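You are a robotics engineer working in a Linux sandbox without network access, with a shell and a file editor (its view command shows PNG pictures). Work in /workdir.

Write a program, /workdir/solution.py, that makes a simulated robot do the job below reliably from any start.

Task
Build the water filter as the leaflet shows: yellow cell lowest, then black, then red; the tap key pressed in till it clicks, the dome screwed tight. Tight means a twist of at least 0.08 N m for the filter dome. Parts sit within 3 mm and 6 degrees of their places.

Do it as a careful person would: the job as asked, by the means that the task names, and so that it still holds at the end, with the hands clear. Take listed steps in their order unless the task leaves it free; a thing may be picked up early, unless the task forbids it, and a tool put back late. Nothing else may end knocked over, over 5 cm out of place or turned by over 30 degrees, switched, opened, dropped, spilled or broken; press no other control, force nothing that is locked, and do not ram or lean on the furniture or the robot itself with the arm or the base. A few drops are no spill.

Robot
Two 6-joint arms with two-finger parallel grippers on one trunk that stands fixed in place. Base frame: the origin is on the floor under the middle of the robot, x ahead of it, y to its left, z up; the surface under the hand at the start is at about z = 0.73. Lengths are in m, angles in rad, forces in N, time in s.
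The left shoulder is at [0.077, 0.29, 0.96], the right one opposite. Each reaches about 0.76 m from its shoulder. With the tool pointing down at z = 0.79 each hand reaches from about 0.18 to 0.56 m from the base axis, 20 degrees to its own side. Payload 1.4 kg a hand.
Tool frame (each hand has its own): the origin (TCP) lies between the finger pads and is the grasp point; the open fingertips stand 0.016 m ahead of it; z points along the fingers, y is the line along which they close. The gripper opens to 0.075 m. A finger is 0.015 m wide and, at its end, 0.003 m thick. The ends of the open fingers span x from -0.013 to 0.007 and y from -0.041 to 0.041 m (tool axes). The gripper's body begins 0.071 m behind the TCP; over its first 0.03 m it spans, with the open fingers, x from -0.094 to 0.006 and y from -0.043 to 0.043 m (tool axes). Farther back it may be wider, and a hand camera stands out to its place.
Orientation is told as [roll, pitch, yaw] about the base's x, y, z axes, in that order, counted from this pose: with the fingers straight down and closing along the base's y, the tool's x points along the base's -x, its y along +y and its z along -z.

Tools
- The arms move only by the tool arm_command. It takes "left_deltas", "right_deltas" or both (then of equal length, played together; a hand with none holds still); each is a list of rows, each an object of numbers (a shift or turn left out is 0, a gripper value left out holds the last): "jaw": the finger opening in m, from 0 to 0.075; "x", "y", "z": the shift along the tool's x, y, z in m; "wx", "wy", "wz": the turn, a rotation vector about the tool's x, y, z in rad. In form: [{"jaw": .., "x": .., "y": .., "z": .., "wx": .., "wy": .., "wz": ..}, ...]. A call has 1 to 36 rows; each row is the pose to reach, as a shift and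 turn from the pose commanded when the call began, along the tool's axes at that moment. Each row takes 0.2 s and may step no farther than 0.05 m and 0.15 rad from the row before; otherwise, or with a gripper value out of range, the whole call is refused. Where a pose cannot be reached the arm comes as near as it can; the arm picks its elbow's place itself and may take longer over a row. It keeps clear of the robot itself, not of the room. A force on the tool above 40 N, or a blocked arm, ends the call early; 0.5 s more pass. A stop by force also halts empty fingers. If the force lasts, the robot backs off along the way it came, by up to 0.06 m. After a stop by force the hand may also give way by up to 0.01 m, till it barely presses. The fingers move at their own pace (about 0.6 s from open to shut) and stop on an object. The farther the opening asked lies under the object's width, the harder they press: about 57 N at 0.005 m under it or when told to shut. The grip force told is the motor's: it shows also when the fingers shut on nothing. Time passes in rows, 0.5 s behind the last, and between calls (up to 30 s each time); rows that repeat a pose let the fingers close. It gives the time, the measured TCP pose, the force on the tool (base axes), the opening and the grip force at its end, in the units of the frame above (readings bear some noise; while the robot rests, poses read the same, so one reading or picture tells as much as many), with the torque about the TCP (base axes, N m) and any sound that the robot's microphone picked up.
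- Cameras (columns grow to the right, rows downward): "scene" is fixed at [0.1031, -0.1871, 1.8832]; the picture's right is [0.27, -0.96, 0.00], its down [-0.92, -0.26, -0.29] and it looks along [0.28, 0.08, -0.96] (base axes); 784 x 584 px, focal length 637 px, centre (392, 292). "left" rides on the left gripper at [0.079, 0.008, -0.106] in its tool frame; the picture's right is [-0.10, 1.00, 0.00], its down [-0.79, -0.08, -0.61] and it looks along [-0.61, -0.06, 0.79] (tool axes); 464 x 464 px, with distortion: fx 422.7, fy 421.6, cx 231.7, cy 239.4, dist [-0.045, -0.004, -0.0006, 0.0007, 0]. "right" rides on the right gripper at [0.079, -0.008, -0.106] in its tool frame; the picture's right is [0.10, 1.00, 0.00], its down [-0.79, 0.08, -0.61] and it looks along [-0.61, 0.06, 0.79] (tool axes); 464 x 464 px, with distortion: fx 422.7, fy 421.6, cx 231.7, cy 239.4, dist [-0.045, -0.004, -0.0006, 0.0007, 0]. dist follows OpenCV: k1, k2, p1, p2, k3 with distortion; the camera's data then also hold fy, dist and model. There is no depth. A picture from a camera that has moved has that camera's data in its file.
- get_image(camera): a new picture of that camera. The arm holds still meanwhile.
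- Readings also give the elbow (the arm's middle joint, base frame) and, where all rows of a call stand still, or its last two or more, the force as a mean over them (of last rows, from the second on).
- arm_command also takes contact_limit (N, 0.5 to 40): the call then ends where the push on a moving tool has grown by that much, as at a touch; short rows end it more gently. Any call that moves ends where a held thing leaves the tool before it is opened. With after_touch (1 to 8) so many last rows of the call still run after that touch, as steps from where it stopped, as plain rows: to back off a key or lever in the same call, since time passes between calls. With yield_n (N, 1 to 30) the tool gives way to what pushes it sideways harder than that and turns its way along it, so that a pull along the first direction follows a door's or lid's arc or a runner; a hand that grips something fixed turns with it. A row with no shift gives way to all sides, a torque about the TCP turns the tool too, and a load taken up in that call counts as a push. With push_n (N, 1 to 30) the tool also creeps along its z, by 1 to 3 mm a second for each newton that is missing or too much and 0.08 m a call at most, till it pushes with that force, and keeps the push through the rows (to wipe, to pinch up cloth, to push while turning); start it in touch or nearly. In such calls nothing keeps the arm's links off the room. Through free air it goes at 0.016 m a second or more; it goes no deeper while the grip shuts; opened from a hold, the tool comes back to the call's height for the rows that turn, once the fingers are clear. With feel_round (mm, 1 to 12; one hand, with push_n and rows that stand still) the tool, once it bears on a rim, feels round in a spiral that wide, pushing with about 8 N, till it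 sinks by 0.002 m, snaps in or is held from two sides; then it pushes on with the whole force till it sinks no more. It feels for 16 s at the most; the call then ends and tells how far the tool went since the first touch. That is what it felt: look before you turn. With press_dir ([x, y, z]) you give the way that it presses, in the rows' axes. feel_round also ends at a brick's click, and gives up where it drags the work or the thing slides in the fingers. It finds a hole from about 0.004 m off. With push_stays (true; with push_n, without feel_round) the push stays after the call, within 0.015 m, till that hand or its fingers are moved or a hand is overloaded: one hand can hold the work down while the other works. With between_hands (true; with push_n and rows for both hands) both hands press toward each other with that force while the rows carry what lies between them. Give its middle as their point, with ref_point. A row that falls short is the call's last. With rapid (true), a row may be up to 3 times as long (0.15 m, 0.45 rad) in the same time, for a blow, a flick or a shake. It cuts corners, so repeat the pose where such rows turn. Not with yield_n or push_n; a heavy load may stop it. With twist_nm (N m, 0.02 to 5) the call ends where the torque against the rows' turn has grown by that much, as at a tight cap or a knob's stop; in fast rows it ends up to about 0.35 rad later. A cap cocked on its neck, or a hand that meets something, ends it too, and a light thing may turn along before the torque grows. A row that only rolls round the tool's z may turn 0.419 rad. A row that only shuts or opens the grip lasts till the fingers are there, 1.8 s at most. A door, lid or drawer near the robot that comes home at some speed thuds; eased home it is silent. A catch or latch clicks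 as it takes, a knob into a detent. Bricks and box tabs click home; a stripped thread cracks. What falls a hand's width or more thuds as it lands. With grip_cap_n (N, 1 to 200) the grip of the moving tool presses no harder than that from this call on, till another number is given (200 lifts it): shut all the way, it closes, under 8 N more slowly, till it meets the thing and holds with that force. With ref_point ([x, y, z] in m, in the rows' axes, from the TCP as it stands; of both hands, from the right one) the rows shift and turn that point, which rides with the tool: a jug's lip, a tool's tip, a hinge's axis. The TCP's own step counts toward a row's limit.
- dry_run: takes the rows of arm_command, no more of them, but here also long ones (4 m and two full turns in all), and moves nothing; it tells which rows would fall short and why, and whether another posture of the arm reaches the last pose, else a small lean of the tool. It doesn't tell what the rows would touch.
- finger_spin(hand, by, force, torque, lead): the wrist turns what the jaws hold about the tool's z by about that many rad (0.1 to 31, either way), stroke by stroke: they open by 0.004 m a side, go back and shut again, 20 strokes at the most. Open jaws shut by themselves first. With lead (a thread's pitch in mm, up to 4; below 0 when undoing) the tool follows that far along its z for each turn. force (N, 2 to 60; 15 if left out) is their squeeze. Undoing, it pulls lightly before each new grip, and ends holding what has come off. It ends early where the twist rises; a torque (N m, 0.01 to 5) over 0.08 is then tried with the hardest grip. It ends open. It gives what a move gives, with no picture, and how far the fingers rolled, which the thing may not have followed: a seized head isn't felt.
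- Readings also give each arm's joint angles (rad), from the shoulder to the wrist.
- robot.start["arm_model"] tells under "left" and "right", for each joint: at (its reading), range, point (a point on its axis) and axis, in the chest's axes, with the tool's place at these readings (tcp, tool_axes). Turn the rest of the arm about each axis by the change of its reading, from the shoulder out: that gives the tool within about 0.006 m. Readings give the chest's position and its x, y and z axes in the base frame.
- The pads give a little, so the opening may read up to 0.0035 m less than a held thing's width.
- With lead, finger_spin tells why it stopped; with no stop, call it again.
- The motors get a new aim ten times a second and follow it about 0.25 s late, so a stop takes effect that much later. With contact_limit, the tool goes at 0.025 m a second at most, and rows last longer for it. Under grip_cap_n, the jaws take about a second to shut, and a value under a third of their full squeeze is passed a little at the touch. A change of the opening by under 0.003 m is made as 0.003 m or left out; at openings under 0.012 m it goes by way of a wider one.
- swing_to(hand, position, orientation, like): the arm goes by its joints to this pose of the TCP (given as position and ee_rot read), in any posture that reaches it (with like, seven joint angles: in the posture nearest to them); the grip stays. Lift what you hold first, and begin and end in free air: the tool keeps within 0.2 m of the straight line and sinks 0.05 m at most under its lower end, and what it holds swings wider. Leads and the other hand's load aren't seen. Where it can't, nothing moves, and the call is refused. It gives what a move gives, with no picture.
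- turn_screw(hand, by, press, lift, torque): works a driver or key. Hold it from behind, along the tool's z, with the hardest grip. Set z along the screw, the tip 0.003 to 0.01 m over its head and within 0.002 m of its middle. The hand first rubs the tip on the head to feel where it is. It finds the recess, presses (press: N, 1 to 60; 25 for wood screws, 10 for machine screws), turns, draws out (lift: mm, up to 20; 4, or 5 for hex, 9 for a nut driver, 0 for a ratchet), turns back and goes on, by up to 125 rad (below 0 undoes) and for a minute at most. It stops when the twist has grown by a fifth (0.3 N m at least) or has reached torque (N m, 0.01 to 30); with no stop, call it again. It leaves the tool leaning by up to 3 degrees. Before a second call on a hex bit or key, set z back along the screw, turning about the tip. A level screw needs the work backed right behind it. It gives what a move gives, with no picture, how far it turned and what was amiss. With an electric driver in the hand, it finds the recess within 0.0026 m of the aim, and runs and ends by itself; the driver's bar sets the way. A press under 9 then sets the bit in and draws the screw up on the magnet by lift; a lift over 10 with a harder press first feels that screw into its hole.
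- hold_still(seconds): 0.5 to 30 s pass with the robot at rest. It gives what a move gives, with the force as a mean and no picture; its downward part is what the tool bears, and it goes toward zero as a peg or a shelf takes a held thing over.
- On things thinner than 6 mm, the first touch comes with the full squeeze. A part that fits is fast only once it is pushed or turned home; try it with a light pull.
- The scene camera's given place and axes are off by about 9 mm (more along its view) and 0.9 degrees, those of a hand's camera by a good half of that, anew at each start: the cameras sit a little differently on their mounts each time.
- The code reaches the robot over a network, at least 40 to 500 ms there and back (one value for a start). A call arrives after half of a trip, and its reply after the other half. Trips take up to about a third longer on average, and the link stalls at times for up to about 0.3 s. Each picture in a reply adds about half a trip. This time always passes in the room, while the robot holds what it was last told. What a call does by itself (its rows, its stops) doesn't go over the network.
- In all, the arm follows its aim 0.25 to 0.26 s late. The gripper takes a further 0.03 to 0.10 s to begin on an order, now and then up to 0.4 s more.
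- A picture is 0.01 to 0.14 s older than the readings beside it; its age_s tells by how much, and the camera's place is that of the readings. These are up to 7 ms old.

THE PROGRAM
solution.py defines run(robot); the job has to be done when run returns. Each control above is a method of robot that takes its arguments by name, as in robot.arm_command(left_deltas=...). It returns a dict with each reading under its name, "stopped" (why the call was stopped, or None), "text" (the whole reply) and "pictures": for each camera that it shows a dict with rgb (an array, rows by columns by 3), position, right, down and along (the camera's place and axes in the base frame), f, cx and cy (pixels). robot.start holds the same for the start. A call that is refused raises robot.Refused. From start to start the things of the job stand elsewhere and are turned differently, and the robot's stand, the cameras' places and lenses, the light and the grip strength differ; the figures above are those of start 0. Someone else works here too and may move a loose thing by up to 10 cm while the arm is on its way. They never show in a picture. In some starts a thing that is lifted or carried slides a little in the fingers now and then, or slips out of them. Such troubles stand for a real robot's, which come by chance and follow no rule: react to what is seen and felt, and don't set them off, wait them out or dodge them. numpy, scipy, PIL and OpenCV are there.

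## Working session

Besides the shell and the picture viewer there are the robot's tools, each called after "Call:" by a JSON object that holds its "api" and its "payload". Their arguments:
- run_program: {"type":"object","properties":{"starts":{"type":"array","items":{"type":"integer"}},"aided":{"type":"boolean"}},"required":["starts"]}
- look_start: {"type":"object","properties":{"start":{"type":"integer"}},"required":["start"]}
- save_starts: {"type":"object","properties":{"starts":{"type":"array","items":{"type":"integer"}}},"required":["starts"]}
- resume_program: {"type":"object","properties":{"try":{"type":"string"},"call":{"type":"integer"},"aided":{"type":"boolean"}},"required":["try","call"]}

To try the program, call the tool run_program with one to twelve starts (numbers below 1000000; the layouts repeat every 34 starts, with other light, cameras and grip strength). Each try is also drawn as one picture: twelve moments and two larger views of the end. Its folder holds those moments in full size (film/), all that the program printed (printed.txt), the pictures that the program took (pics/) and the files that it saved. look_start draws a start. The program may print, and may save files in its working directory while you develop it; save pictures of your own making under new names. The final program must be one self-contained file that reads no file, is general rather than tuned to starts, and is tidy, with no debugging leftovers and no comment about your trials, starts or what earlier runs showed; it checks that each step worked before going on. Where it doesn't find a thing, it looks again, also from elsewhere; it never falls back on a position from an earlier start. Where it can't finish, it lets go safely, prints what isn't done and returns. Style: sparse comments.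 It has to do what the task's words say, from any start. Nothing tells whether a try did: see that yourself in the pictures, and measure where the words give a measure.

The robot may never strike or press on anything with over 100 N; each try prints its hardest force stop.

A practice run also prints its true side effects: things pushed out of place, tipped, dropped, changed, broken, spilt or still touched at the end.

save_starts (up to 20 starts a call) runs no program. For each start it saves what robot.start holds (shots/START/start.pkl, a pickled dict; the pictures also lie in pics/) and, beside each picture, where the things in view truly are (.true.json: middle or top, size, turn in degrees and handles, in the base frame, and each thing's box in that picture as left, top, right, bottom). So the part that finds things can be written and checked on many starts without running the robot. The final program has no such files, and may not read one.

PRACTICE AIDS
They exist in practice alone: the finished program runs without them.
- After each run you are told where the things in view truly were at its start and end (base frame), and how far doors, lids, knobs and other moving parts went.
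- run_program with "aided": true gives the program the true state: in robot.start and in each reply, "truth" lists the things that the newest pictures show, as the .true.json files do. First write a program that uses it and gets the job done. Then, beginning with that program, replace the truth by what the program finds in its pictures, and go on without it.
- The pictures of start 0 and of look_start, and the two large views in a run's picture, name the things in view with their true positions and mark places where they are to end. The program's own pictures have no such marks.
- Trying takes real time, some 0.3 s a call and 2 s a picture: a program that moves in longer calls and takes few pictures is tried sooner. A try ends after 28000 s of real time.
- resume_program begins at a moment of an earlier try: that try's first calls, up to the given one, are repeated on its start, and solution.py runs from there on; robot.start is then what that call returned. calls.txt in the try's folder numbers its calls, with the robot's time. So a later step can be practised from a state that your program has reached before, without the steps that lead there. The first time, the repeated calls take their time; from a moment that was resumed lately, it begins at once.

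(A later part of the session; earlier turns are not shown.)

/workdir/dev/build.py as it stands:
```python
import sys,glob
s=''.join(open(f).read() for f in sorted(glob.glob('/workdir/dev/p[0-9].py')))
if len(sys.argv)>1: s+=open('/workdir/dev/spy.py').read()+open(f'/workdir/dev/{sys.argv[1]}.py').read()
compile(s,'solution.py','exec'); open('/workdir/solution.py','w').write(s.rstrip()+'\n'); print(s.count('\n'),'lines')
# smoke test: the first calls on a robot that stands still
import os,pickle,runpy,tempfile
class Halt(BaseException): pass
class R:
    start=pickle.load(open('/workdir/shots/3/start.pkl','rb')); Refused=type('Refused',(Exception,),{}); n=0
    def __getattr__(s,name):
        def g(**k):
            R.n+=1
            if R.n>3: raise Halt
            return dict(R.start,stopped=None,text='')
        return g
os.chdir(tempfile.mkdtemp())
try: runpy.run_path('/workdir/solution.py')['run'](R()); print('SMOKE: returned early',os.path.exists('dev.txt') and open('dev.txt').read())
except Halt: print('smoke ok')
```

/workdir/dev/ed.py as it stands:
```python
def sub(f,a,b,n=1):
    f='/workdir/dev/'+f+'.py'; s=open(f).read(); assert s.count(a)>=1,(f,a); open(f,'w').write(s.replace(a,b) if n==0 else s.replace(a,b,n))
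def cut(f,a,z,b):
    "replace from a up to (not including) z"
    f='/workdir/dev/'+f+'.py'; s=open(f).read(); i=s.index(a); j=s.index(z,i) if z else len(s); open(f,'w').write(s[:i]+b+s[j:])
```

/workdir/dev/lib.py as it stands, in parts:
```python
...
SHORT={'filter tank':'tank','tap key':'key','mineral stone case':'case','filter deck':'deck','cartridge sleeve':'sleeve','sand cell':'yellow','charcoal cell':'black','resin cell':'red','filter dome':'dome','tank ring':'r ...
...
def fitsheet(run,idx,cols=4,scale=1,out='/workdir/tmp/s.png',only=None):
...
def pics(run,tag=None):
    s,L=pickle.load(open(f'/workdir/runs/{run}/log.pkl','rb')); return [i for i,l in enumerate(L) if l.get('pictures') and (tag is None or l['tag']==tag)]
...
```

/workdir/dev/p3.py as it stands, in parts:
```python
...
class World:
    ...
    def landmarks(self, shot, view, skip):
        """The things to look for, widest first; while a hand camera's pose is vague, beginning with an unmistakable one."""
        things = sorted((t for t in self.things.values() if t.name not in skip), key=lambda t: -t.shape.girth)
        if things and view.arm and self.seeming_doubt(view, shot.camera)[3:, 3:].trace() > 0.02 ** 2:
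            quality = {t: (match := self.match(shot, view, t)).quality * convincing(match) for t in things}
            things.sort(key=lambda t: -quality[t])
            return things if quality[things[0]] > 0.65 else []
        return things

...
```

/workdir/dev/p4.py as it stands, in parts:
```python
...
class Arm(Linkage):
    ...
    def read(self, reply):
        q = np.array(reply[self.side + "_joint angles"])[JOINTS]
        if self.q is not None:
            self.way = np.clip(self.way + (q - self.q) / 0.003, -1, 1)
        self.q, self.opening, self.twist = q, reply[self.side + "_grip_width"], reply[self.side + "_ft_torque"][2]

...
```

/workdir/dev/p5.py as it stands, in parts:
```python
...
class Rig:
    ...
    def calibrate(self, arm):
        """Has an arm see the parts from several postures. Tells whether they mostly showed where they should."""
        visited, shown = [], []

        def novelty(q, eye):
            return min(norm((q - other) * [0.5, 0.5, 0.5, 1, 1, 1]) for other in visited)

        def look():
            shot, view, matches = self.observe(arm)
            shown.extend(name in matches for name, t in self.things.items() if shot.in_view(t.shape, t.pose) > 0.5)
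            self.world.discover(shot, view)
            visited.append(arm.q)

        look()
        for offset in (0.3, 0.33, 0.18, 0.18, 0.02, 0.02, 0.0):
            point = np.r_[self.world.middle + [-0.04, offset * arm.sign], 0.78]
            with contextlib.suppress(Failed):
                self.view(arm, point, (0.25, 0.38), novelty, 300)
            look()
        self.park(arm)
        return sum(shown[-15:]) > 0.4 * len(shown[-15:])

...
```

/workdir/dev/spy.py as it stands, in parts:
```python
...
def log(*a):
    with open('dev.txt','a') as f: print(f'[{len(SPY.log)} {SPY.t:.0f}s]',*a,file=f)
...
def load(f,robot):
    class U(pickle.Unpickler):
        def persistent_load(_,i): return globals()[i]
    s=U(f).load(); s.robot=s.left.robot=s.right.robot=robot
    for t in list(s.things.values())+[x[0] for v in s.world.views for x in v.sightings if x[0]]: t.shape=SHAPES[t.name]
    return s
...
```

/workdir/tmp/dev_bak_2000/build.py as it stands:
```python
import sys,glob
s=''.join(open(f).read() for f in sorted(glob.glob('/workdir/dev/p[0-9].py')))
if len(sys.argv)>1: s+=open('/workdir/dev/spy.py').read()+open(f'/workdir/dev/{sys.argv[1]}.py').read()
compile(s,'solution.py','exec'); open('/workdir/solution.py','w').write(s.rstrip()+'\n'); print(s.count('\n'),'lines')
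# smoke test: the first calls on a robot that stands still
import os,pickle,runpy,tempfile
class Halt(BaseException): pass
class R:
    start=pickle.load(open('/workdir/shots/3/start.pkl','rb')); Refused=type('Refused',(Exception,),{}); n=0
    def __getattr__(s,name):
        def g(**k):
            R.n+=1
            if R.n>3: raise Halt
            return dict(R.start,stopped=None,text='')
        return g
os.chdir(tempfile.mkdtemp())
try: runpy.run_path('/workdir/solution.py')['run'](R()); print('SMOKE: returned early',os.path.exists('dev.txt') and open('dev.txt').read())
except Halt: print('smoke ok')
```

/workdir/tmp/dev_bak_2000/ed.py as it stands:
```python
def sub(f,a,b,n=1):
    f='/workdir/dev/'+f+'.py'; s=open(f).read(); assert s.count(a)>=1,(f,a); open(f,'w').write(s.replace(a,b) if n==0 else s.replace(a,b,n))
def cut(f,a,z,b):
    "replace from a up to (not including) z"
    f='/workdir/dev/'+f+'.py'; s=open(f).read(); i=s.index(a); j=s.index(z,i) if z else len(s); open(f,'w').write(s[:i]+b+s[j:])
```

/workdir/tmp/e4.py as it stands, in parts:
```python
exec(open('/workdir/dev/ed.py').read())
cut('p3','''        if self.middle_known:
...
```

```bash
cd /workdir; python - <<'E'
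exec(open('/workdir/dev/ed.py').read())
sub('p3','"""The things to look for, widest first; while a hand camera\'s pose is vague, beginning with an unmistakable one."""','"""The things to look for: the widest first, or an unmistakable one while a hand camera\'s pose is vague."""')
sub('p5','> 0.4 * len(shown[-15:])','> 0.3 * len(shown[-15:])')
E
awk 'length>120 {print FILENAME": "FNR}' dev/p*.py; python dev/build.py x7; rm -rf tmp/sv; cat dev/sumry.py
```

```text
2269 lines
cpu 26
smoke ok
# sumry.py RUNNO: per start, troubles from dev.txt and the true end state
import sys,glob,pickle,re,numpy as np
SHORT={'filter tank':'tank','tap key':'key','mineral stone case':'case','filter deck':'deck','cartridge sleeve':'sleeve','sand cell':'yellow','charcoal cell':'black','resin cell':'red','filter dome':'dome','tank ring':'ring','tank lid':'lid'}
W=dict(key=(-100,0,0),case=(0,0,-17),deck=(0,0,68),sleeve=(0,0,62),yellow=(0,0,44),black=(0,0,64),red=(0,0,84),dome=(0,0,103),ring=(0,0,110),lid=(0,0,164))
for d in sorted(glob.glob(f'/workdir/runs/{sys.argv[1]}_start*'),key=lambda d:int(d.split('start')[1])):
    try: s,L=pickle.load(open(d+'/log.pkl','rb'))
    except Exception as e: print(d,'no log'); continue
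    T={}; t0=None; rel={}
    for l in [s]+L:
        now={SHORT[t['name']]:t for t in l.get('truth',[]) if t['name'] in SHORT}; T.update(now); t0=t0 or T.get('tank')
        if 'tank' in T:
            a=np.radians(T['tank']['yaw']+90); R=np.array([[np.cos(a),np.sin(a),0],[-np.sin(a),np.cos(a),0],[0,0,1]])
            for n,t in now.items():
                if 'tank' in now or n not in rel or norm_(t)!=rel[n][2] if (norm_:=lambda t:tuple(t['centre'])) else 0: rel[n]=(R@(np.array(t['centre'])-T['tank']['centre'])*1e3-[19,0,0],t['tilt'],norm_(t))
    bad=[(n,(rel[n][0]-w).round().tolist(),rel[n][1]) for n,w in W.items() if n in rel and (np.linalg.norm(rel[n][0]-w)>3.1 or min(rel[n][1],180-rel[n][1] if n in('yellow','black','red') else 99)>4)]
    txt=open(d+'/dev.txt').read().split('\n'); step=''
    print('##',d.split('/')[-1],'calls',len(L),'tank moved',T and ((np.array(T['tank']['centre'])-t0['centre'])*1e3).round()[:2],T and T['tank']['yaw']-t0['yaw'],'key yaw',T and T['key']['yaw'],'OFF' if bad else 'ok',bad[:3] or '')
    n=0
    for l in txt:
        if '==' in l: step=l.split('== ')[-1]
        if re.search(r'FAIL|Error|Traceback|SLID|put down|enter lean -?0\.|\[stop\]|missing \[.+\]|crack|thud|out of reach',l) and n<int(sys.argv[2] if len(sys.argv)>2 else 8): n+=1; print('  ',step,re.sub(r'\s+',' ',l)[:150])
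```

Call:
{"api": "run_program", "payload": {"starts": [311,312,400,401,402,403,404,405,406,407], "aided": true}}

```text
start 311: the program ran to its end; ended at 817 s after 425 calls; force stops 0; side effects: none; picture: runs/028_start311/film.png
truly, at the start (base frame, m): mineral stone case middle [0.518, 0.148, 0.765], turned 8.0 degrees; filter deck middle [0.385, 0.175, 0.755], turned -90.0 degrees; cartridge sleeve middle [0.602, 0.232, 0.774], turned 145.0 degrees; sand cell middle [0.32, -0.096, 0.752], turned 4.0 degrees; charcoal cell middle [0.32, -0.039, 0.752], turned 86.0 degrees; resin cell middle [0.484, -0.418, 0.752], turned -98.0 degrees; tank ring middle [0.38, 0.389, 0.784], turned 115.0 degrees; tank lid middle [0.349, -0.401, 0.761], turned -115.0 degrees; tap key middle [0.551, -0.214, 0.752], turned -74.0 degrees; filter dome middle [0.589, -0.287, 0.771], turned 59.0 degrees; filter tank middle [0.461, 0.0, 0.804], turned -90.0 degrees; teak board middle [0.46, 0.0, 0.742], turned -90.0 degrees; red checked towel middle [0.424, -0.737, 0.751], its own corners [[0.417, -0.645, 0.731], [0.355, -0.778, 0.731], [0.43, -0.826, 0.741], [0.454, -0.665, 0.731]], 25% lying open
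truly, at the end (base frame, m): mineral stone case middle [0.481, 0.001, 0.787], turned -25.0 degrees; filter deck middle [0.481, 0.002, 0.872], turned -122.0 degrees; tank ring middle [0.48, 0.002, 0.914], turned 74.0 degrees; tank lid middle [0.48, 0.001, 0.968], turned -55.0 degrees; tap key middle [0.381, 0.001, 0.804], turned 90.0 degrees; filter dome middle [0.481, 0.002, 0.907], turned 30.0 degrees
the case slipped out of the fingers; trying again
the lid lay off centre; trying again
cpu 133

start 312: the program ran to its end; ended at 862 s after 380 calls; force stops 0; side effects: none; picture: runs/028_start312/film.png
truly, at the start (base frame, m): mineral stone case middle [0.547, 0.196, 0.765], turned -162.0 degrees; filter deck middle [0.335, 0.225, 0.755], turned -90.0 degrees; cartridge sleeve middle [0.514, 0.278, 0.774], turned -95.0 degrees; sand cell middle [0.325, -0.107, 0.752], turned 154.0 degrees; charcoal cell middle [0.41, -0.085, 0.752], turned -21.0 degrees; resin cell middle [0.549, -0.215, 0.752], turned 16.0 degrees; tank ring middle [0.484, 0.432, 0.784], turned -41.0 degrees; tank lid middle [0.441, -0.352, 0.761], turned 88.0 degrees; tap key middle [0.506, -0.104, 0.752], turned -14.0 degrees; filter dome middle [0.268, -0.037, 0.771], turned -94.0 degrees; filter tank middle [0.411, 0.05, 0.804], turned -90.0 degrees; teak board middle [0.41, 0.05, 0.742], turned -90.0 degrees; red checked towel middle [0.374, -0.687, 0.751], its own corners [[0.367, -0.595, 0.731], [0.305, -0.728, 0.731], [0.38, -0.776, 0.741], [0.404, -0.615, 0.731]], 25% lying open; filter leaflet middle [0.697, -0.287, 0.863], turned -91.0 degrees
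truly, at the end (base frame, m): mineral stone case middle [0.429, 0.049, 0.787], turned -179.0 degrees; filter deck middle [0.431, 0.05, 0.872], turned -121.0 degrees; tank ring middle [0.43, 0.049, 0.914], turned -85.0 degrees; tank lid middle [0.431, 0.049, 0.968], turned 162.0 degrees; tap key middle [0.33, 0.05, 0.805], turned 89.0 degrees; filter dome middle [0.431, 0.05, 0.907], turned 176.0 degrees; red checked towel middle [0.374, -0.687, 0.751], its own corners [[0.367, -0.595, 0.731], [0.305, -0.728, 0.731], [0.38, -0.776, 0.741], [0.404, -0.615, 0.731]], 25% lying open
cpu 120

start 400: the program ran to its end; ended at 695 s after 370 calls; force stops 0; side effects: none; picture: runs/028_start400/film.png
truly, at the start (base frame, m): mineral stone case middle [0.525, 0.428, 0.765], turned -138.0 degrees; filter deck middle [0.385, 0.225, 0.755], turned -90.0 degrees; cartridge sleeve middle [0.609, 0.112, 0.774], turned -172.0 degrees; sand cell middle [0.314, -0.046, 0.752], turned -39.0 degrees; charcoal cell middle [0.505, -0.276, 0.752], turned 31.0 degrees; resin cell middle [0.577, -0.217, 0.752], turned -107.0 degrees; tank ring middle [0.372, 0.413, 0.784], turned 33.0 degrees; tank lid middle [0.365, -0.353, 0.761], turned -79.0 degrees; tap key middle [0.605, 0.208, 0.752], turned 159.0 degrees; filter dome middle [0.419, -0.122, 0.771], turned 147.0 degrees; filter tank middle [0.461, 0.05, 0.804], turned -90.0 degrees; teak board middle [0.46, 0.05, 0.742], turned -90.0 degrees; red checked towel middle [0.424, -0.687, 0.751], its own corners [[0.417, -0.595, 0.731], [0.355, -0.728, 0.731], [0.43, -0.776, 0.741], [0.454, -0.615, 0.731]], 25% lying open; wooden tray middle [-0.02, -0.565, 0.741], turned 0.0 degrees
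truly, at the end (base frame, m): mineral stone case middle [0.479, 0.05, 0.787], turned 177.0 degrees; filter deck middle [0.48, 0.049, 0.872], turned -121.0 degrees; tank ring middle [0.479, 0.048, 0.914], turned -26.0 degrees; tank lid middle [0.479, 0.048, 0.968], turned -86.0 degrees; tap key middle [0.38, 0.05, 0.804], turned 90.0 degrees; filter dome middle [0.48, 0.049, 0.907], turned 104.0 degrees
cpu 117

start 401: the program ran to its end; ended at 984 s after 457 calls; force stops 0; side effects: none; picture: runs/028_start401/film.png
truly, at the start (base frame, m): mineral stone case middle [0.568, 0.225, 0.765], turned 15.0 degrees; filter deck middle [0.385, 0.175, 0.755], turned -90.0 degrees; cartridge sleeve middle [0.319, 0.01, 0.774], turned -16.0 degrees; sand cell middle [0.513, -0.454, 0.746], turned 177.0 degrees; charcoal cell middle [0.595, -0.206, 0.752], turned 122.0 degrees; resin cell middle [0.377, -0.17, 0.752], turned 128.0 degrees; tank ring middle [0.417, 0.361, 0.784], turned 129.0 degrees; tank lid middle [0.374, -0.371, 0.761], turned 92.0 degrees; tap key middle [0.612, -0.302, 0.752], turned -34.0 degrees; filter dome middle [0.29, -0.174, 0.771], turned 55.0 degrees; filter tank middle [0.461, 0.0, 0.804], turned -90.0 degrees; teak board middle [0.46, 0.0, 0.742], turned -90.0 degrees; red checked towel middle [0.424, -0.737, 0.751], its own corners [[0.417, -0.645, 0.731], [0.355, -0.778, 0.731], [0.43, -0.826, 0.741], [0.454, -0.665, 0.731]], 25% lying open; wooden tray middle [-0.02, -0.615, 0.741], turned 0.0 degrees
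truly, at the end (base frame, m): mineral stone case middle [0.48, 0.001, 0.787], turned 0.0 degrees; filter deck middle [0.48, 0.001, 0.872], turned -122.0 degrees; tank ring middle [0.479, 0.001, 0.914], turned 88.0 degrees; tank lid middle [0.48, 0.001, 0.968], turned 137.0 degrees; tap key middle [0.38, 0.0, 0.804], turned 90.0 degrees; filter dome middle [0.48, 0.001, 0.907], turned -37.0 degrees
the deck is not where it was; trying again
the yellow had to be moved first; trying again
the lid lay off centre; trying again
cpu 200

start 402: the program ran to its end; ended at 806 s after 382 calls; force stops 0; side effects: none; picture: runs/028_start402/film.png
truly, at the start (base frame, m): mineral stone case middle [0.549, 0.258, 0.765], turned 105.0 degrees; filter deck middle [0.335, 0.275, 0.755], turned -90.0 degrees; cartridge sleeve middle [0.47, 0.265, 0.774], turned -62.0 degrees; sand cell middle [0.459, -0.052, 0.752], turned -74.0 degrees; charcoal cell middle [0.345, -0.123, 0.752], turned -176.0 degrees; resin cell middle [0.389, -0.036, 0.752], turned 114.0 degrees; tank ring middle [0.483, 0.456, 0.784], turned -3.0 degrees; tank lid middle [0.303, -0.261, 0.761], turned -81.0 degrees; tap key middle [0.547, 0.134, 0.752], turned -83.0 degrees; filter dome middle [0.314, -0.057, 0.771], turned 86.0 degrees; filter tank middle [0.411, 0.1, 0.804], turned -90.0 degrees; teak board middle [0.41, 0.1, 0.742], turned -90.0 degrees
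truly, at the end (base frame, m): mineral stone case middle [0.429, 0.1, 0.787], turned 73.0 degrees; filter deck middle [0.43, 0.099, 0.872], turned -147.0 degrees; tank ring middle [0.429, 0.099, 0.914], turned -67.0 degrees; tank lid middle [0.43, 0.101, 0.968], turned -112.0 degrees; tap key middle [0.33, 0.1, 0.804], turned 90.0 degrees; filter dome middle [0.43, 0.099, 0.907], turned 3.0 degrees; red checked towel middle [0.374, -0.637, 0.751], its own corners [[0.367, -0.545, 0.731], [0.305, -0.678, 0.731], [0.38, -0.726, 0.741], [0.404, -0.565, 0.731]], 25% lying open
the key had to be moved first; trying again
cpu 196

start 403: the program ran to its end; ended at 990 s after 409 calls; force stops 0; side effects: none; picture: runs/028_start403/film.png
truly, at the start (base frame, m): mineral stone case middle [0.47, 0.24, 0.765], turned -90.0 degrees; filter deck middle [0.335, 0.275, 0.755], turned -90.0 degrees; cartridge sleeve middle [0.52, 0.342, 0.774], turned 20.0 degrees; sand cell middle [0.466, -0.294, 0.752], turned 65.0 degrees; resin cell middle [0.533, -0.3, 0.752], turned -99.0 degrees; tank ring middle [0.346, 0.498, 0.784], turned 134.0 degrees; tank lid middle [0.287, -0.208, 0.761], turned 167.0 degrees; tap key middle [0.56, -0.031, 0.752], turned 90.0 degrees; filter tank middle [0.411, 0.1, 0.804], turned -90.0 degrees; teak board middle [0.41, 0.1, 0.742], turned -90.0 degrees; red checked towel middle [0.374, -0.637, 0.751], its own corners [[0.367, -0.545, 0.731], [0.305, -0.678, 0.731], [0.381, -0.726, 0.741], [0.404, -0.565, 0.731]], 25% lying open; filter leaflet middle [0.691, -0.21, 0.863], turned -90.0 degrees
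truly, at the end (base frame, m): mineral stone case middle [0.429, 0.101, 0.787], turned -120.0 degrees; filter deck middle [0.429, 0.101, 0.872], turned -106.0 degrees; cartridge sleeve middle [0.429, 0.1, 0.866], turned -28.0 degrees; sand cell middle [0.428, 0.101, 0.848], turned 103.0 degrees; tank ring middle [0.429, 0.099, 0.914], turned 77.0 degrees; tank lid middle [0.429, 0.1, 0.968], turned 167.0 degrees; tap key middle [0.33, 0.101, 0.804], turned 91.0 degrees; filter dome middle [0.429, 0.101, 0.907], turned 66.0 degrees; filter tank middle [0.411, 0.1, 0.804], turned -90.0 degrees; teak board middle [0.41, 0.1, 0.742], turned -90.0 degrees; red checked towel middle [0.374, -0.637, 0.751], its own corners [[0.367, -0.545, 0.731], [0.305, -0.678, 0.731], [0.381, -0.726, 0.741], [0.404, -0.565, 0.731]], 25% lying open
the dome had to be moved first; trying again
cpu 345

start 404: the program ran to its end; ended at 842 s after 391 calls; force stops 0; side effects: none; picture: runs/028_start404/film.png
truly, at the start (base frame, m): mineral stone case middle [0.476, -0.096, 0.765], turned 30.0 degrees; filter deck middle [0.335, 0.225, 0.755], turned -90.0 degrees; cartridge sleeve middle [0.241, 0.089, 0.774], turned -143.0 degrees; sand cell middle [0.435, -0.367, 0.752], turned 69.0 degrees; charcoal cell middle [0.263, -0.134, 0.752], turned -165.0 degrees; resin cell middle [0.248, -0.07, 0.752], turned 146.0 degrees; tank ring middle [0.492, 0.421, 0.784], turned -95.0 degrees; tank lid middle [0.312, -0.29, 0.761], turned 166.0 degrees; tap key middle [0.454, -0.219, 0.752], turned -81.0 degrees; filter dome middle [0.351, -0.099, 0.771], turned 0.0 degrees; filter tank middle [0.411, 0.05, 0.804], turned -90.0 degrees; teak board middle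 [0.41, 0.05, 0.742], turned -90.0 degrees
truly, at the end (base frame, m): mineral stone case middle [0.43, 0.05, 0.787], turned 58.0 degrees; filter deck middle [0.431, 0.051, 0.872], turned -121.0 degrees; tank ring middle [0.431, 0.049, 0.914], turned -141.0 degrees; tank lid middle [0.431, 0.05, 0.968], turned -91.0 degrees; tap key middle [0.33, 0.052, 0.804], turned 89.0 degrees; filter dome middle [0.431, 0.051, 0.907], turned -29.0 degrees; red checked towel middle [0.374, -0.687, 0.751], its own corners [[0.367, -0.595, 0.731], [0.305, -0.728, 0.731], [0.38, -0.776, 0.741], [0.404, -0.615, 0.731]], 25% lying open; filter tank middle [0.411, 0.051, 0.804], turned -91.0 degrees
the case slipped out of the fingers; trying again
the case is not where it was; trying again
cpu 132

start 405: the program ran to its end; ended at 822 s after 383 calls; force stops 0; side effects: none; picture: runs/028_start405/film.png
truly, at the start (base frame, m): mineral stone case middle [0.602, 0.213, 0.765], turned 93.0 degrees; filter deck middle [0.385, 0.225, 0.755], turned -90.0 degrees; cartridge sleeve middle [0.509, 0.237, 0.774], turned 42.0 degrees; sand cell middle [0.368, -0.077, 0.752], turned -5.0 degrees; charcoal cell middle [0.366, -0.155, 0.752], turned 161.0 degrees; resin cell middle [0.316, -0.073, 0.752], turned 112.0 degrees; tank ring middle [0.364, 0.444, 0.784], turned -164.0 degrees; tank lid middle [0.376, -0.321, 0.761], turned -154.0 degrees; tap key middle [0.587, -0.343, 0.752], turned -11.0 degrees; filter dome middle [0.581, -0.213, 0.771], turned 144.0 degrees; filter tank middle [0.461, 0.05, 0.804], turned -90.0 degrees; teak board middle [0.46, 0.05, 0.742], turned -90.0 degrees
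truly, at the end (base frame, m): mineral stone case middle [0.48, 0.049, 0.787], turned 62.0 degrees; filter deck middle [0.482, 0.05, 0.872], turned -135.0 degrees; tank ring middle [0.481, 0.049, 0.914], turned 123.0 degrees; tank lid middle [0.48, 0.049, 0.968], turned -110.0 degrees; tap key middle [0.381, 0.049, 0.804], turned 91.0 degrees; filter dome middle [0.482, 0.05, 0.907], turned 116.0 degrees; red checked towel middle [0.424, -0.687, 0.751], its own corners [[0.417, -0.595, 0.731], [0.355, -0.728, 0.731], [0.43, -0.776, 0.741], [0.454, -0.615, 0.731]], 25% lying open
cpu 155

start 406: the program ran to its end; ended at 777 s after 381 calls; force stops 0; side effects: none; picture: runs/028_start406/film.png
truly, at the start (base frame, m): mineral stone case middle [0.545, 0.154, 0.765], turned -172.0 degrees; filter deck middle [0.335, 0.175, 0.755], turned -90.0 degrees; cartridge sleeve middle [0.538, 0.275, 0.774], turned -127.0 degrees; sand cell middle [0.493, -0.414, 0.752], turned -66.0 degrees; charcoal cell middle [0.306, -0.194, 0.752], turned 172.0 degrees; resin cell middle [0.509, -0.223, 0.752], turned -78.0 degrees; tank ring middle [0.344, 0.394, 0.784], turned -3.0 degrees; tank lid middle [0.343, -0.386, 0.761], turned -4.0 degrees; tap key middle [0.464, 0.153, 0.752], turned 50.0 degrees; filter dome middle [0.538, -0.327, 0.771], turned -32.0 degrees; filter tank middle [0.411, 0.0, 0.804], turned -90.0 degrees; teak board middle [0.41, 0.0, 0.742], turned -90.0 degrees; red checked towel middle [0.374, -0.737, 0.751], its own corners [[0.367, -0.645, 0.731], [0.305, -0.778, 0.731], [0.38, -0.826, 0.741], [0.404, -0.665, 0.731]], 25% lying open; filter leaflet middle [0.691, -0.31, 0.863], turned -90.0 degrees
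truly, at the end (base frame, m): mineral stone case middle [0.429, 0.0, 0.787], turned 158.0 degrees; filter deck middle [0.431, 0.001, 0.872], turned -119.0 degrees; tank ring middle [0.43, 0.0, 0.914], turned -91.0 degrees; tank lid middle [0.43, 0.0, 0.968], turned 71.0 degrees; tap key middle [0.33, 0.0, 0.804], turned 89.0 degrees; filter dome middle [0.431, 0.001, 0.907], turned -46.0 degrees; red checked towel middle [0.374, -0.737, 0.751], its own corners [[0.367, -0.645, 0.731], [0.305, -0.778, 0.731], [0.38, -0.826, 0.741], [0.404, -0.665, 0.731]], 25% lying open
cpu 122

start 407: the program ran to its end; ended at 709 s after 381 calls; force stops 0; side effects: none; picture: runs/028_start407/film.png
truly, at the start (base frame, m): mineral stone case middle [0.47, 0.14, 0.765], turned -90.0 degrees; filter deck middle [0.335, 0.175, 0.755], turned -90.0 degrees; cartridge sleeve middle [0.548, 0.189, 0.774], turned -58.0 degrees; sand cell middle [0.541, -0.174, 0.752], turned -157.0 degrees; charcoal cell middle [0.537, -0.294, 0.752], turned -169.0 degrees; resin cell middle [0.468, -0.428, 0.752], turned 93.0 degrees; tank ring middle [0.498, 0.378, 0.784], turned 153.0 degrees; tank lid middle [0.324, -0.271, 0.761], turned -176.0 degrees; tap key middle [0.285, -0.083, 0.752], turned 8.0 degrees; filter dome middle [0.272, -0.138, 0.771], turned 83.0 degrees; filter tank middle [0.411, 0.0, 0.804], turned -90.0 degrees; teak board middle [0.41, 0.0, 0.742], turned -90.0 degrees
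truly, at the end (base frame, m): mineral stone case middle [0.454, 0.009, 0.787], turned -115.0 degrees; filter deck middle [0.456, 0.009, 0.872], turned -116.0 degrees; tank ring middle [0.454, 0.009, 0.914], turned 88.0 degrees; tank lid middle [0.455, 0.009, 0.968], turned 172.0 degrees; tap key middle [0.356, 0.025, 0.805], turned 80.0 degrees; filter dome middle [0.456, 0.009, 0.907], turned -18.0 degrees; filter leaflet middle [0.691, -0.31, 0.863], turned -90.0 degrees
cpu 122
```

```bash
cd /workdir; python dev/sumry.py 028; cat runs/028_start407/dev.txt | head -40
```

```text
## 028_start311 calls 425 tank moved [1. 1.] 0.0 key yaw 90.0 ok 
   case [93 197s] [stop] stopped in row 6 (left hand): the held thing left the tool; the commanded pose is now the measured one
   case [93 197s] [txt] heard: thud
   case [93 197s] FAIL in fit : the case slipped out of the fingers @ ['fit:2044', 'insert:1942', 'travel:1281', '_follow:2215']
## 028_start312 calls 380 tank moved [0. 0.] 0.0 key yaw 89.0 ok 
   ring [334 752s] gauge 1 SLID [ 2.8 1.5 -3.3 -25. 1.1 7.1]
## 028_start400 calls 370 tank moved [0. 0.] 0.0 key yaw 90.0 ok 
   ring [325 608s] gauge 1 SLID [ 3.5 0.6 -2.9 -15.5 3.5 0.5]
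## 028_start401 calls 457 tank moved [0. 0.] 0.0 key yaw 90.0 ok 
   key [88 260s] enter lean 0.25 depth 9.5 short -1.0 [-0.7 0.2 -3.1 0.1]
   deck [122 325s] FAIL in pick : the deck is not where it was @ ['pick:1603']
   sleeve [160 403s] gauge 1 SLID [-0.5 0.6 0.6 -3.7 -2.6 1.6]
   yellow [184 458s] put down yellow [ 0.473 -0.233 0.758] tilt 0.61
   yellow [184 458s] FAIL in fit : the yellow had to be moved first @ ['fit:2043']
   ring [392 850s] gauge 1 SLID [ 4. 0.8 -3.4 -17.3 2.1 7. ]
## 028_start402 calls 382 tank moved [ 0. -1.] 0.0 key yaw 90.0 ok 
   key [42 141s] FAIL in fit : the key had to be moved first @ ['fit:2043']
## 028_start403 calls 409 tank moved [0. 0.] 0.0 key yaw 91.0 ok 
   dome [226 602s] put down dome [ 0.454 -0.225 0.771] tilt 0.01
   dome [226 602s] FAIL in fit : the dome had to be moved first @ ['fit:2043']
## 028_start404 calls 391 tank moved [0. 1.] -1.0 key yaw 89.0 ok 
   case [87 206s] [stop] stopped in row 3 (right hand): the held thing left the tool; the commanded pose is now the measured one
   case [87 206s] FAIL in pick : the case slipped out of the fingers @ ['pick:1608', 'glide:1079', '_follow:2215', 'follow:1068']
   case [99 233s] FAIL in pick : the case is not where it was @ ['pick:1603']
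   sleeve [163 370s] gauge 1 SLID [ 1.3 0.2 -1. 0.2 15.6 -0.5]
## 028_start405 calls 383 tank moved [ 1. -1.] 0.0 key yaw 91.0 ok 
## 028_start406 calls 381 tank moved [0. 0.] 0.0 key yaw 89.0 OFF [('black', [-3.0, -1.0, -0.0], 0)]
## 028_start407 calls 381 tank moved [25. 11.] -10.0 key yaw 80.0 OFF [('black', [-2.0, -2.0, -0.0], 0)]
   ring [336 621s] gauge 1 SLID [ 4.6 -0.1 -4.6 -10.3 2.9 3.1]
[35 95s] survey missing []
[35 95s] == key
[41 106s]  pick key right awk 0.27 w 12.5/12.5 [0.5 0.  3.2]
[46 116s]   gauge 2  [ -1.8   0.2  -1.4  -8.2 -49.7  -1. ]
[60 138s]  handed over w 7.0 [-2.3  0.3  0.3 -9.7  1.8 -7. ]
[68 154s]  enter lean 0 depth 9.5 short 0.2 [-0.2  0.4  1.6 -0.4]
[71 158s]    [txt] heard: snap
[72 159s]  press True [-0.1  0.3  2.2  1.3 -5.9  4.5] -11.0
[80 170s]  check key False False true ([-98, 13, 1], 0, 80.0)
[80 170s] == case
[87 184s]  pick case left awk 0.38 w 12.6/12.6 [0.8 0.1 3.3]
[96 200s]  enter lean 0 depth 3.5 short -0.5 [-1.1  0.3  0.7  4.3]
[99 204s]  check case True [-0.4  0.8 -0.  -0.9  2.8] true ([0, -3, -17], 0, -115.0)
[99 204s] == deck
[106 218s]  pick deck left awk 0.38 w 48.6/48.6 [-0.  -0.5  0.3]
[116 236s]  enter lean 0 depth 8.0 short -1.1 [-0.3  0.8  4.4  5.8]
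[119 239s]  check deck True [ 0.1  0.7  0.  -0.4  0.6] true ([0, -3, 68], 0, -101.0)
[119 239s] == sleeve
[129 259s]  pick sleeve left awk 0.50 w 47.7/47.7 [ 1.  -0.5  6. ]
[137 274s]  enter lean 0 depth 52.3 short -0.1 [-0.6  0.9  1.1  4. ]
[140 278s]  check sleeve True [ 0.9 -1.  -0.2 -4.5  0. ] true ([0, -3, 62], 0, -97.0)
[140 278s] == yellow
[147 291s]  pick yellow right awk 0.50 w 31.0/31.0 [2.1 0.4 5.4]
[157 309s]  enter lean 0 depth 9.0 short -0.3 [-2.2  1.  -2.3  4.8]
[160 312s]  check yellow True [ 2.  -0.1 40.  -0.   0. ] true ([-3, -4, 44], 0, -137.0)
[160 312s] == black
[168 327s]  pick black right awk 0.50 w 31.0/31.0 [-0.3  0.2  1.7]
[177 343s]  enter lean 0 depth 7.0 short -1.0 [-1.  -0.3  2.7  5.8]
[180 346s]  check black True [-0.6  0.3 20.   0.  -0. ] true ([-3, -4, 64], 0, -142.0)
[180 346s] == red
[187 359s]  pick red right awk 0.50 w 31.2/31.2 [1.5 0.7 2. ]
[196 375s]  enter lean 0 depth 8.2 short -1.1 [ 0.9 -0.6 -2.1 -2.9]
[199 378s]  check red True [ -1.7  -1.8   1.8 -11.3   6.6] true ([-3, -4, 84], 0, 135.0)
[199 378s] == dome
[206 394s]  pick dome right awk 0.50 w 56.8/56.8 [ 0.4 -0.4 -1.8]
[217 417s]  enter lean 0 depth 13.7 short -0.4 [-0.4 -0.2 -6.1 10.9]
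[220 421s]  check dome True [-0.8 -1.8  6.7 19.3 -9.9] true ([-1, -4, 110], 0, 42.0)
[237 455s]   stroke left False F 7.0 was proud 6.1 [0.04, 0.03, 0.04, 0.04, 0.06, 0.02, 0.05] [-63.0, -101.0, -100.0] 0.913
[250 477s]   stroke left False F 7.0 was proud 5.4 [0.06, 0.03, 0.04, 0.08, 0.02, 0.06, 0.05] [-168.0, -102.0, -100.0] 0.912
[263 498s]   stroke left False F 7.0 was proud 4.3 [0.02, 0.03, 0.08, 0.07, 0.04, 0.03, 0.04] [86.0, -102.0, -100.0] 0.911
```

```bash
cd /workdir; cat > tmp/g6.py <<'E'
exec(open('/workdir/dev/lib.py').read())
run=sys.argv[1]; a,b=int(sys.argv[2]),int(sys.argv[3])
s,L=pickle.load(open(f'runs/{run}/log.pkl','rb'))
for i,l in enumerate(L[a:b],a):
    T={SHORT[t['name']]:t for t in l.get('truth',[]) if t['name'] in SHORT}
    side=next((h for h in('left','right') if h+'_deltas' in l['args']),None)
    if side: print(i,'%.0f'%l['t'],side,len(l['args'][side+'_deltas']),np.round(l[side+'_position'],4),np.round(l[side+'_ee_rot'],2),'w %.1f'%(l[side+'_grip_width']*1e3),l[side+'_wrist_force'],[x for x in l['text'].split('\n') if 'heard' in x])
    else: print(i,l['args'],[(n,T[n]['centre'],T[n]['yaw'],T[n]['tilt']) for n in sys.argv[4:] if n in T])
E
python tmp/g6.py 028_start407 58 86 tank key; python - <<'E'
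exec(open('/workdir/dev/lib.py').read())
P=[i for i in pics('028_start407') if 60<i<86]; print(P)
fitsheet('028_start407',P,cols=4,scale=.9)
E
```

```text
58 {'camera': 'right'} [('tank', [0.411, 0.0, 0.804], -90.0, 0), ('key', [0.415, 0.121, 1.055], 160.0, 74)]
59 138 right 15 [ 0.3092 -0.3705  1.0421] [-0.   -0.27 -0.28] w 75.0 [-0.1, 0.1, -1.2] []
60 {'camera': 'left'} [('tank', [0.411, 0.0, 0.804], -90.0, 0), ('key', [0.415, 0.121, 1.055], 160.0, 74)]
61 145 left 20 [0.3325 0.0127 0.872 ] [-0.08 -0.14 -1.57] w 6.9 [0.4, 0.4, -0.6] []
62 {'camera': 'left'} [('tank', [0.411, 0.0, 0.804], -90.0, 0), ('key', [0.329, -0.001, 0.85], 90.0, 1)]
63 147 left 2 [0.3352 0.0111 0.8523] [-0.07 -0.15 -1.57] w 6.9 [0.0, -0.6, 0.3] []
64 {'camera': 'left'} [('tank', [0.411, 0.0, 0.804], -90.0, 0), ('key', [0.33, -0.004, 0.831], 90.0, 1)]
65 149 left 3 [0.3351 0.0129 0.8421] [-0.06 -0.13 -1.58] w 6.9 [-0.4, 0.4, -0.3] []
66 151 left 7 [0.3348 0.0147 0.8428] [-0.07 -0.13 -1.57] w 6.9 [-0.9, -0.2, 0.4] []
67 154 left 14 [0.3332 0.0138 0.8306] [-0.07 -0.13 -1.58] w 6.9 [-0.4, -0.4, 6.6] []
68 156 left 3 [0.3342 0.0144 0.8306] [-0.07 -0.13 -1.57] w 6.9 [-0.2, 0.5, 7.1] []
69 157 left 3 [0.3345 0.0146 0.8296] [-0.08 -0.12 -1.57] w 6.9 [-1.0, 0.3, 8.3] []
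70 158 left 3 [0.333  0.0138 0.8262] [-0.07 -0.13 -1.57] w 6.9 [0.0, -1.0, 8.9] ['heard: snap']
71 159 left 2 [0.3332 0.0135 0.8267] [-0.06 -0.13 -1.57] w 6.9 [0.8, -0.6, 1.6] []
72 161 left 4 [0.3334 0.0136 0.8262] [-0.06 -0.13 -1.57] w 13.9 [0.6, -0.2, 0.1] []
73 162 left 4 [0.3334 0.0168 0.8692] [-0.07 -0.12 -1.57] w 13.9 [-1.6, 0.3, -0.5] []
74 {'camera': 'left'} [('tank', [0.411, 0.0, 0.804], -90.0, 0), ('key', [0.33, 0.0, 0.805], 90.0, 0)]
75 164 left 1 [0.3518 0.0288 0.8763] [-0.06 -0.14 -1.45] w 13.9 [-0.7, 1.0, -0.5] []
76 168 left 13 [0.3253 0.0841 0.9268] [-0.13 -0.2  -1.35] w 75.0 [0.5, -0.1, -0.7] []
77 {'camera': 'left'} [('tank', [0.435, 0.012, 0.804], -100.0, 0), ('key', [0.356, 0.025, 0.805], 80.0, 0)]
78 170 left 3 [0.3275 0.0654 0.9004] [-0.   -0.25 -1.52] w 75.0 [-1.4, 0.8, -0.7] []
79 {'camera': 'left'} [('tank', [0.435, 0.012, 0.804], -100.0, 0), ('key', [0.356, 0.025, 0.805], 80.0, 0)]
80 174 left 14 [0.2421 0.3058 1.1216] [ 0.   -0.55  0.02] w 75.0 [-0.1, -1.0, -2.0] []
81 {'camera': 'scene'} [('key', [0.356, 0.025, 0.805], 80.0, 0)]
82 178 left 12 [0.4709 0.1441 0.8331] [-0.01 -0.33 -0.28] w 31.8 [-0.3, 0.2, 0.5] []
83 {'camera': 'left'} [('tank', [0.435, 0.012, 0.804], -100.0, 0), ('key', [0.356, 0.025, 0.805], 80.0, 0)]
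84 181 left 8 [0.4665 0.1445 0.7862] [-0.02 -0.32 -0.29] w 31.8 [0.1, 0.6, 0.7] []
85 183 left 5 [0.4672 0.1456 0.7862] [-0.02 -0.32 -0.29] w 12.6 [-1.3, -0.5, 0.2] []
[62, 64, 74, 77, 79, 81, 83]
```

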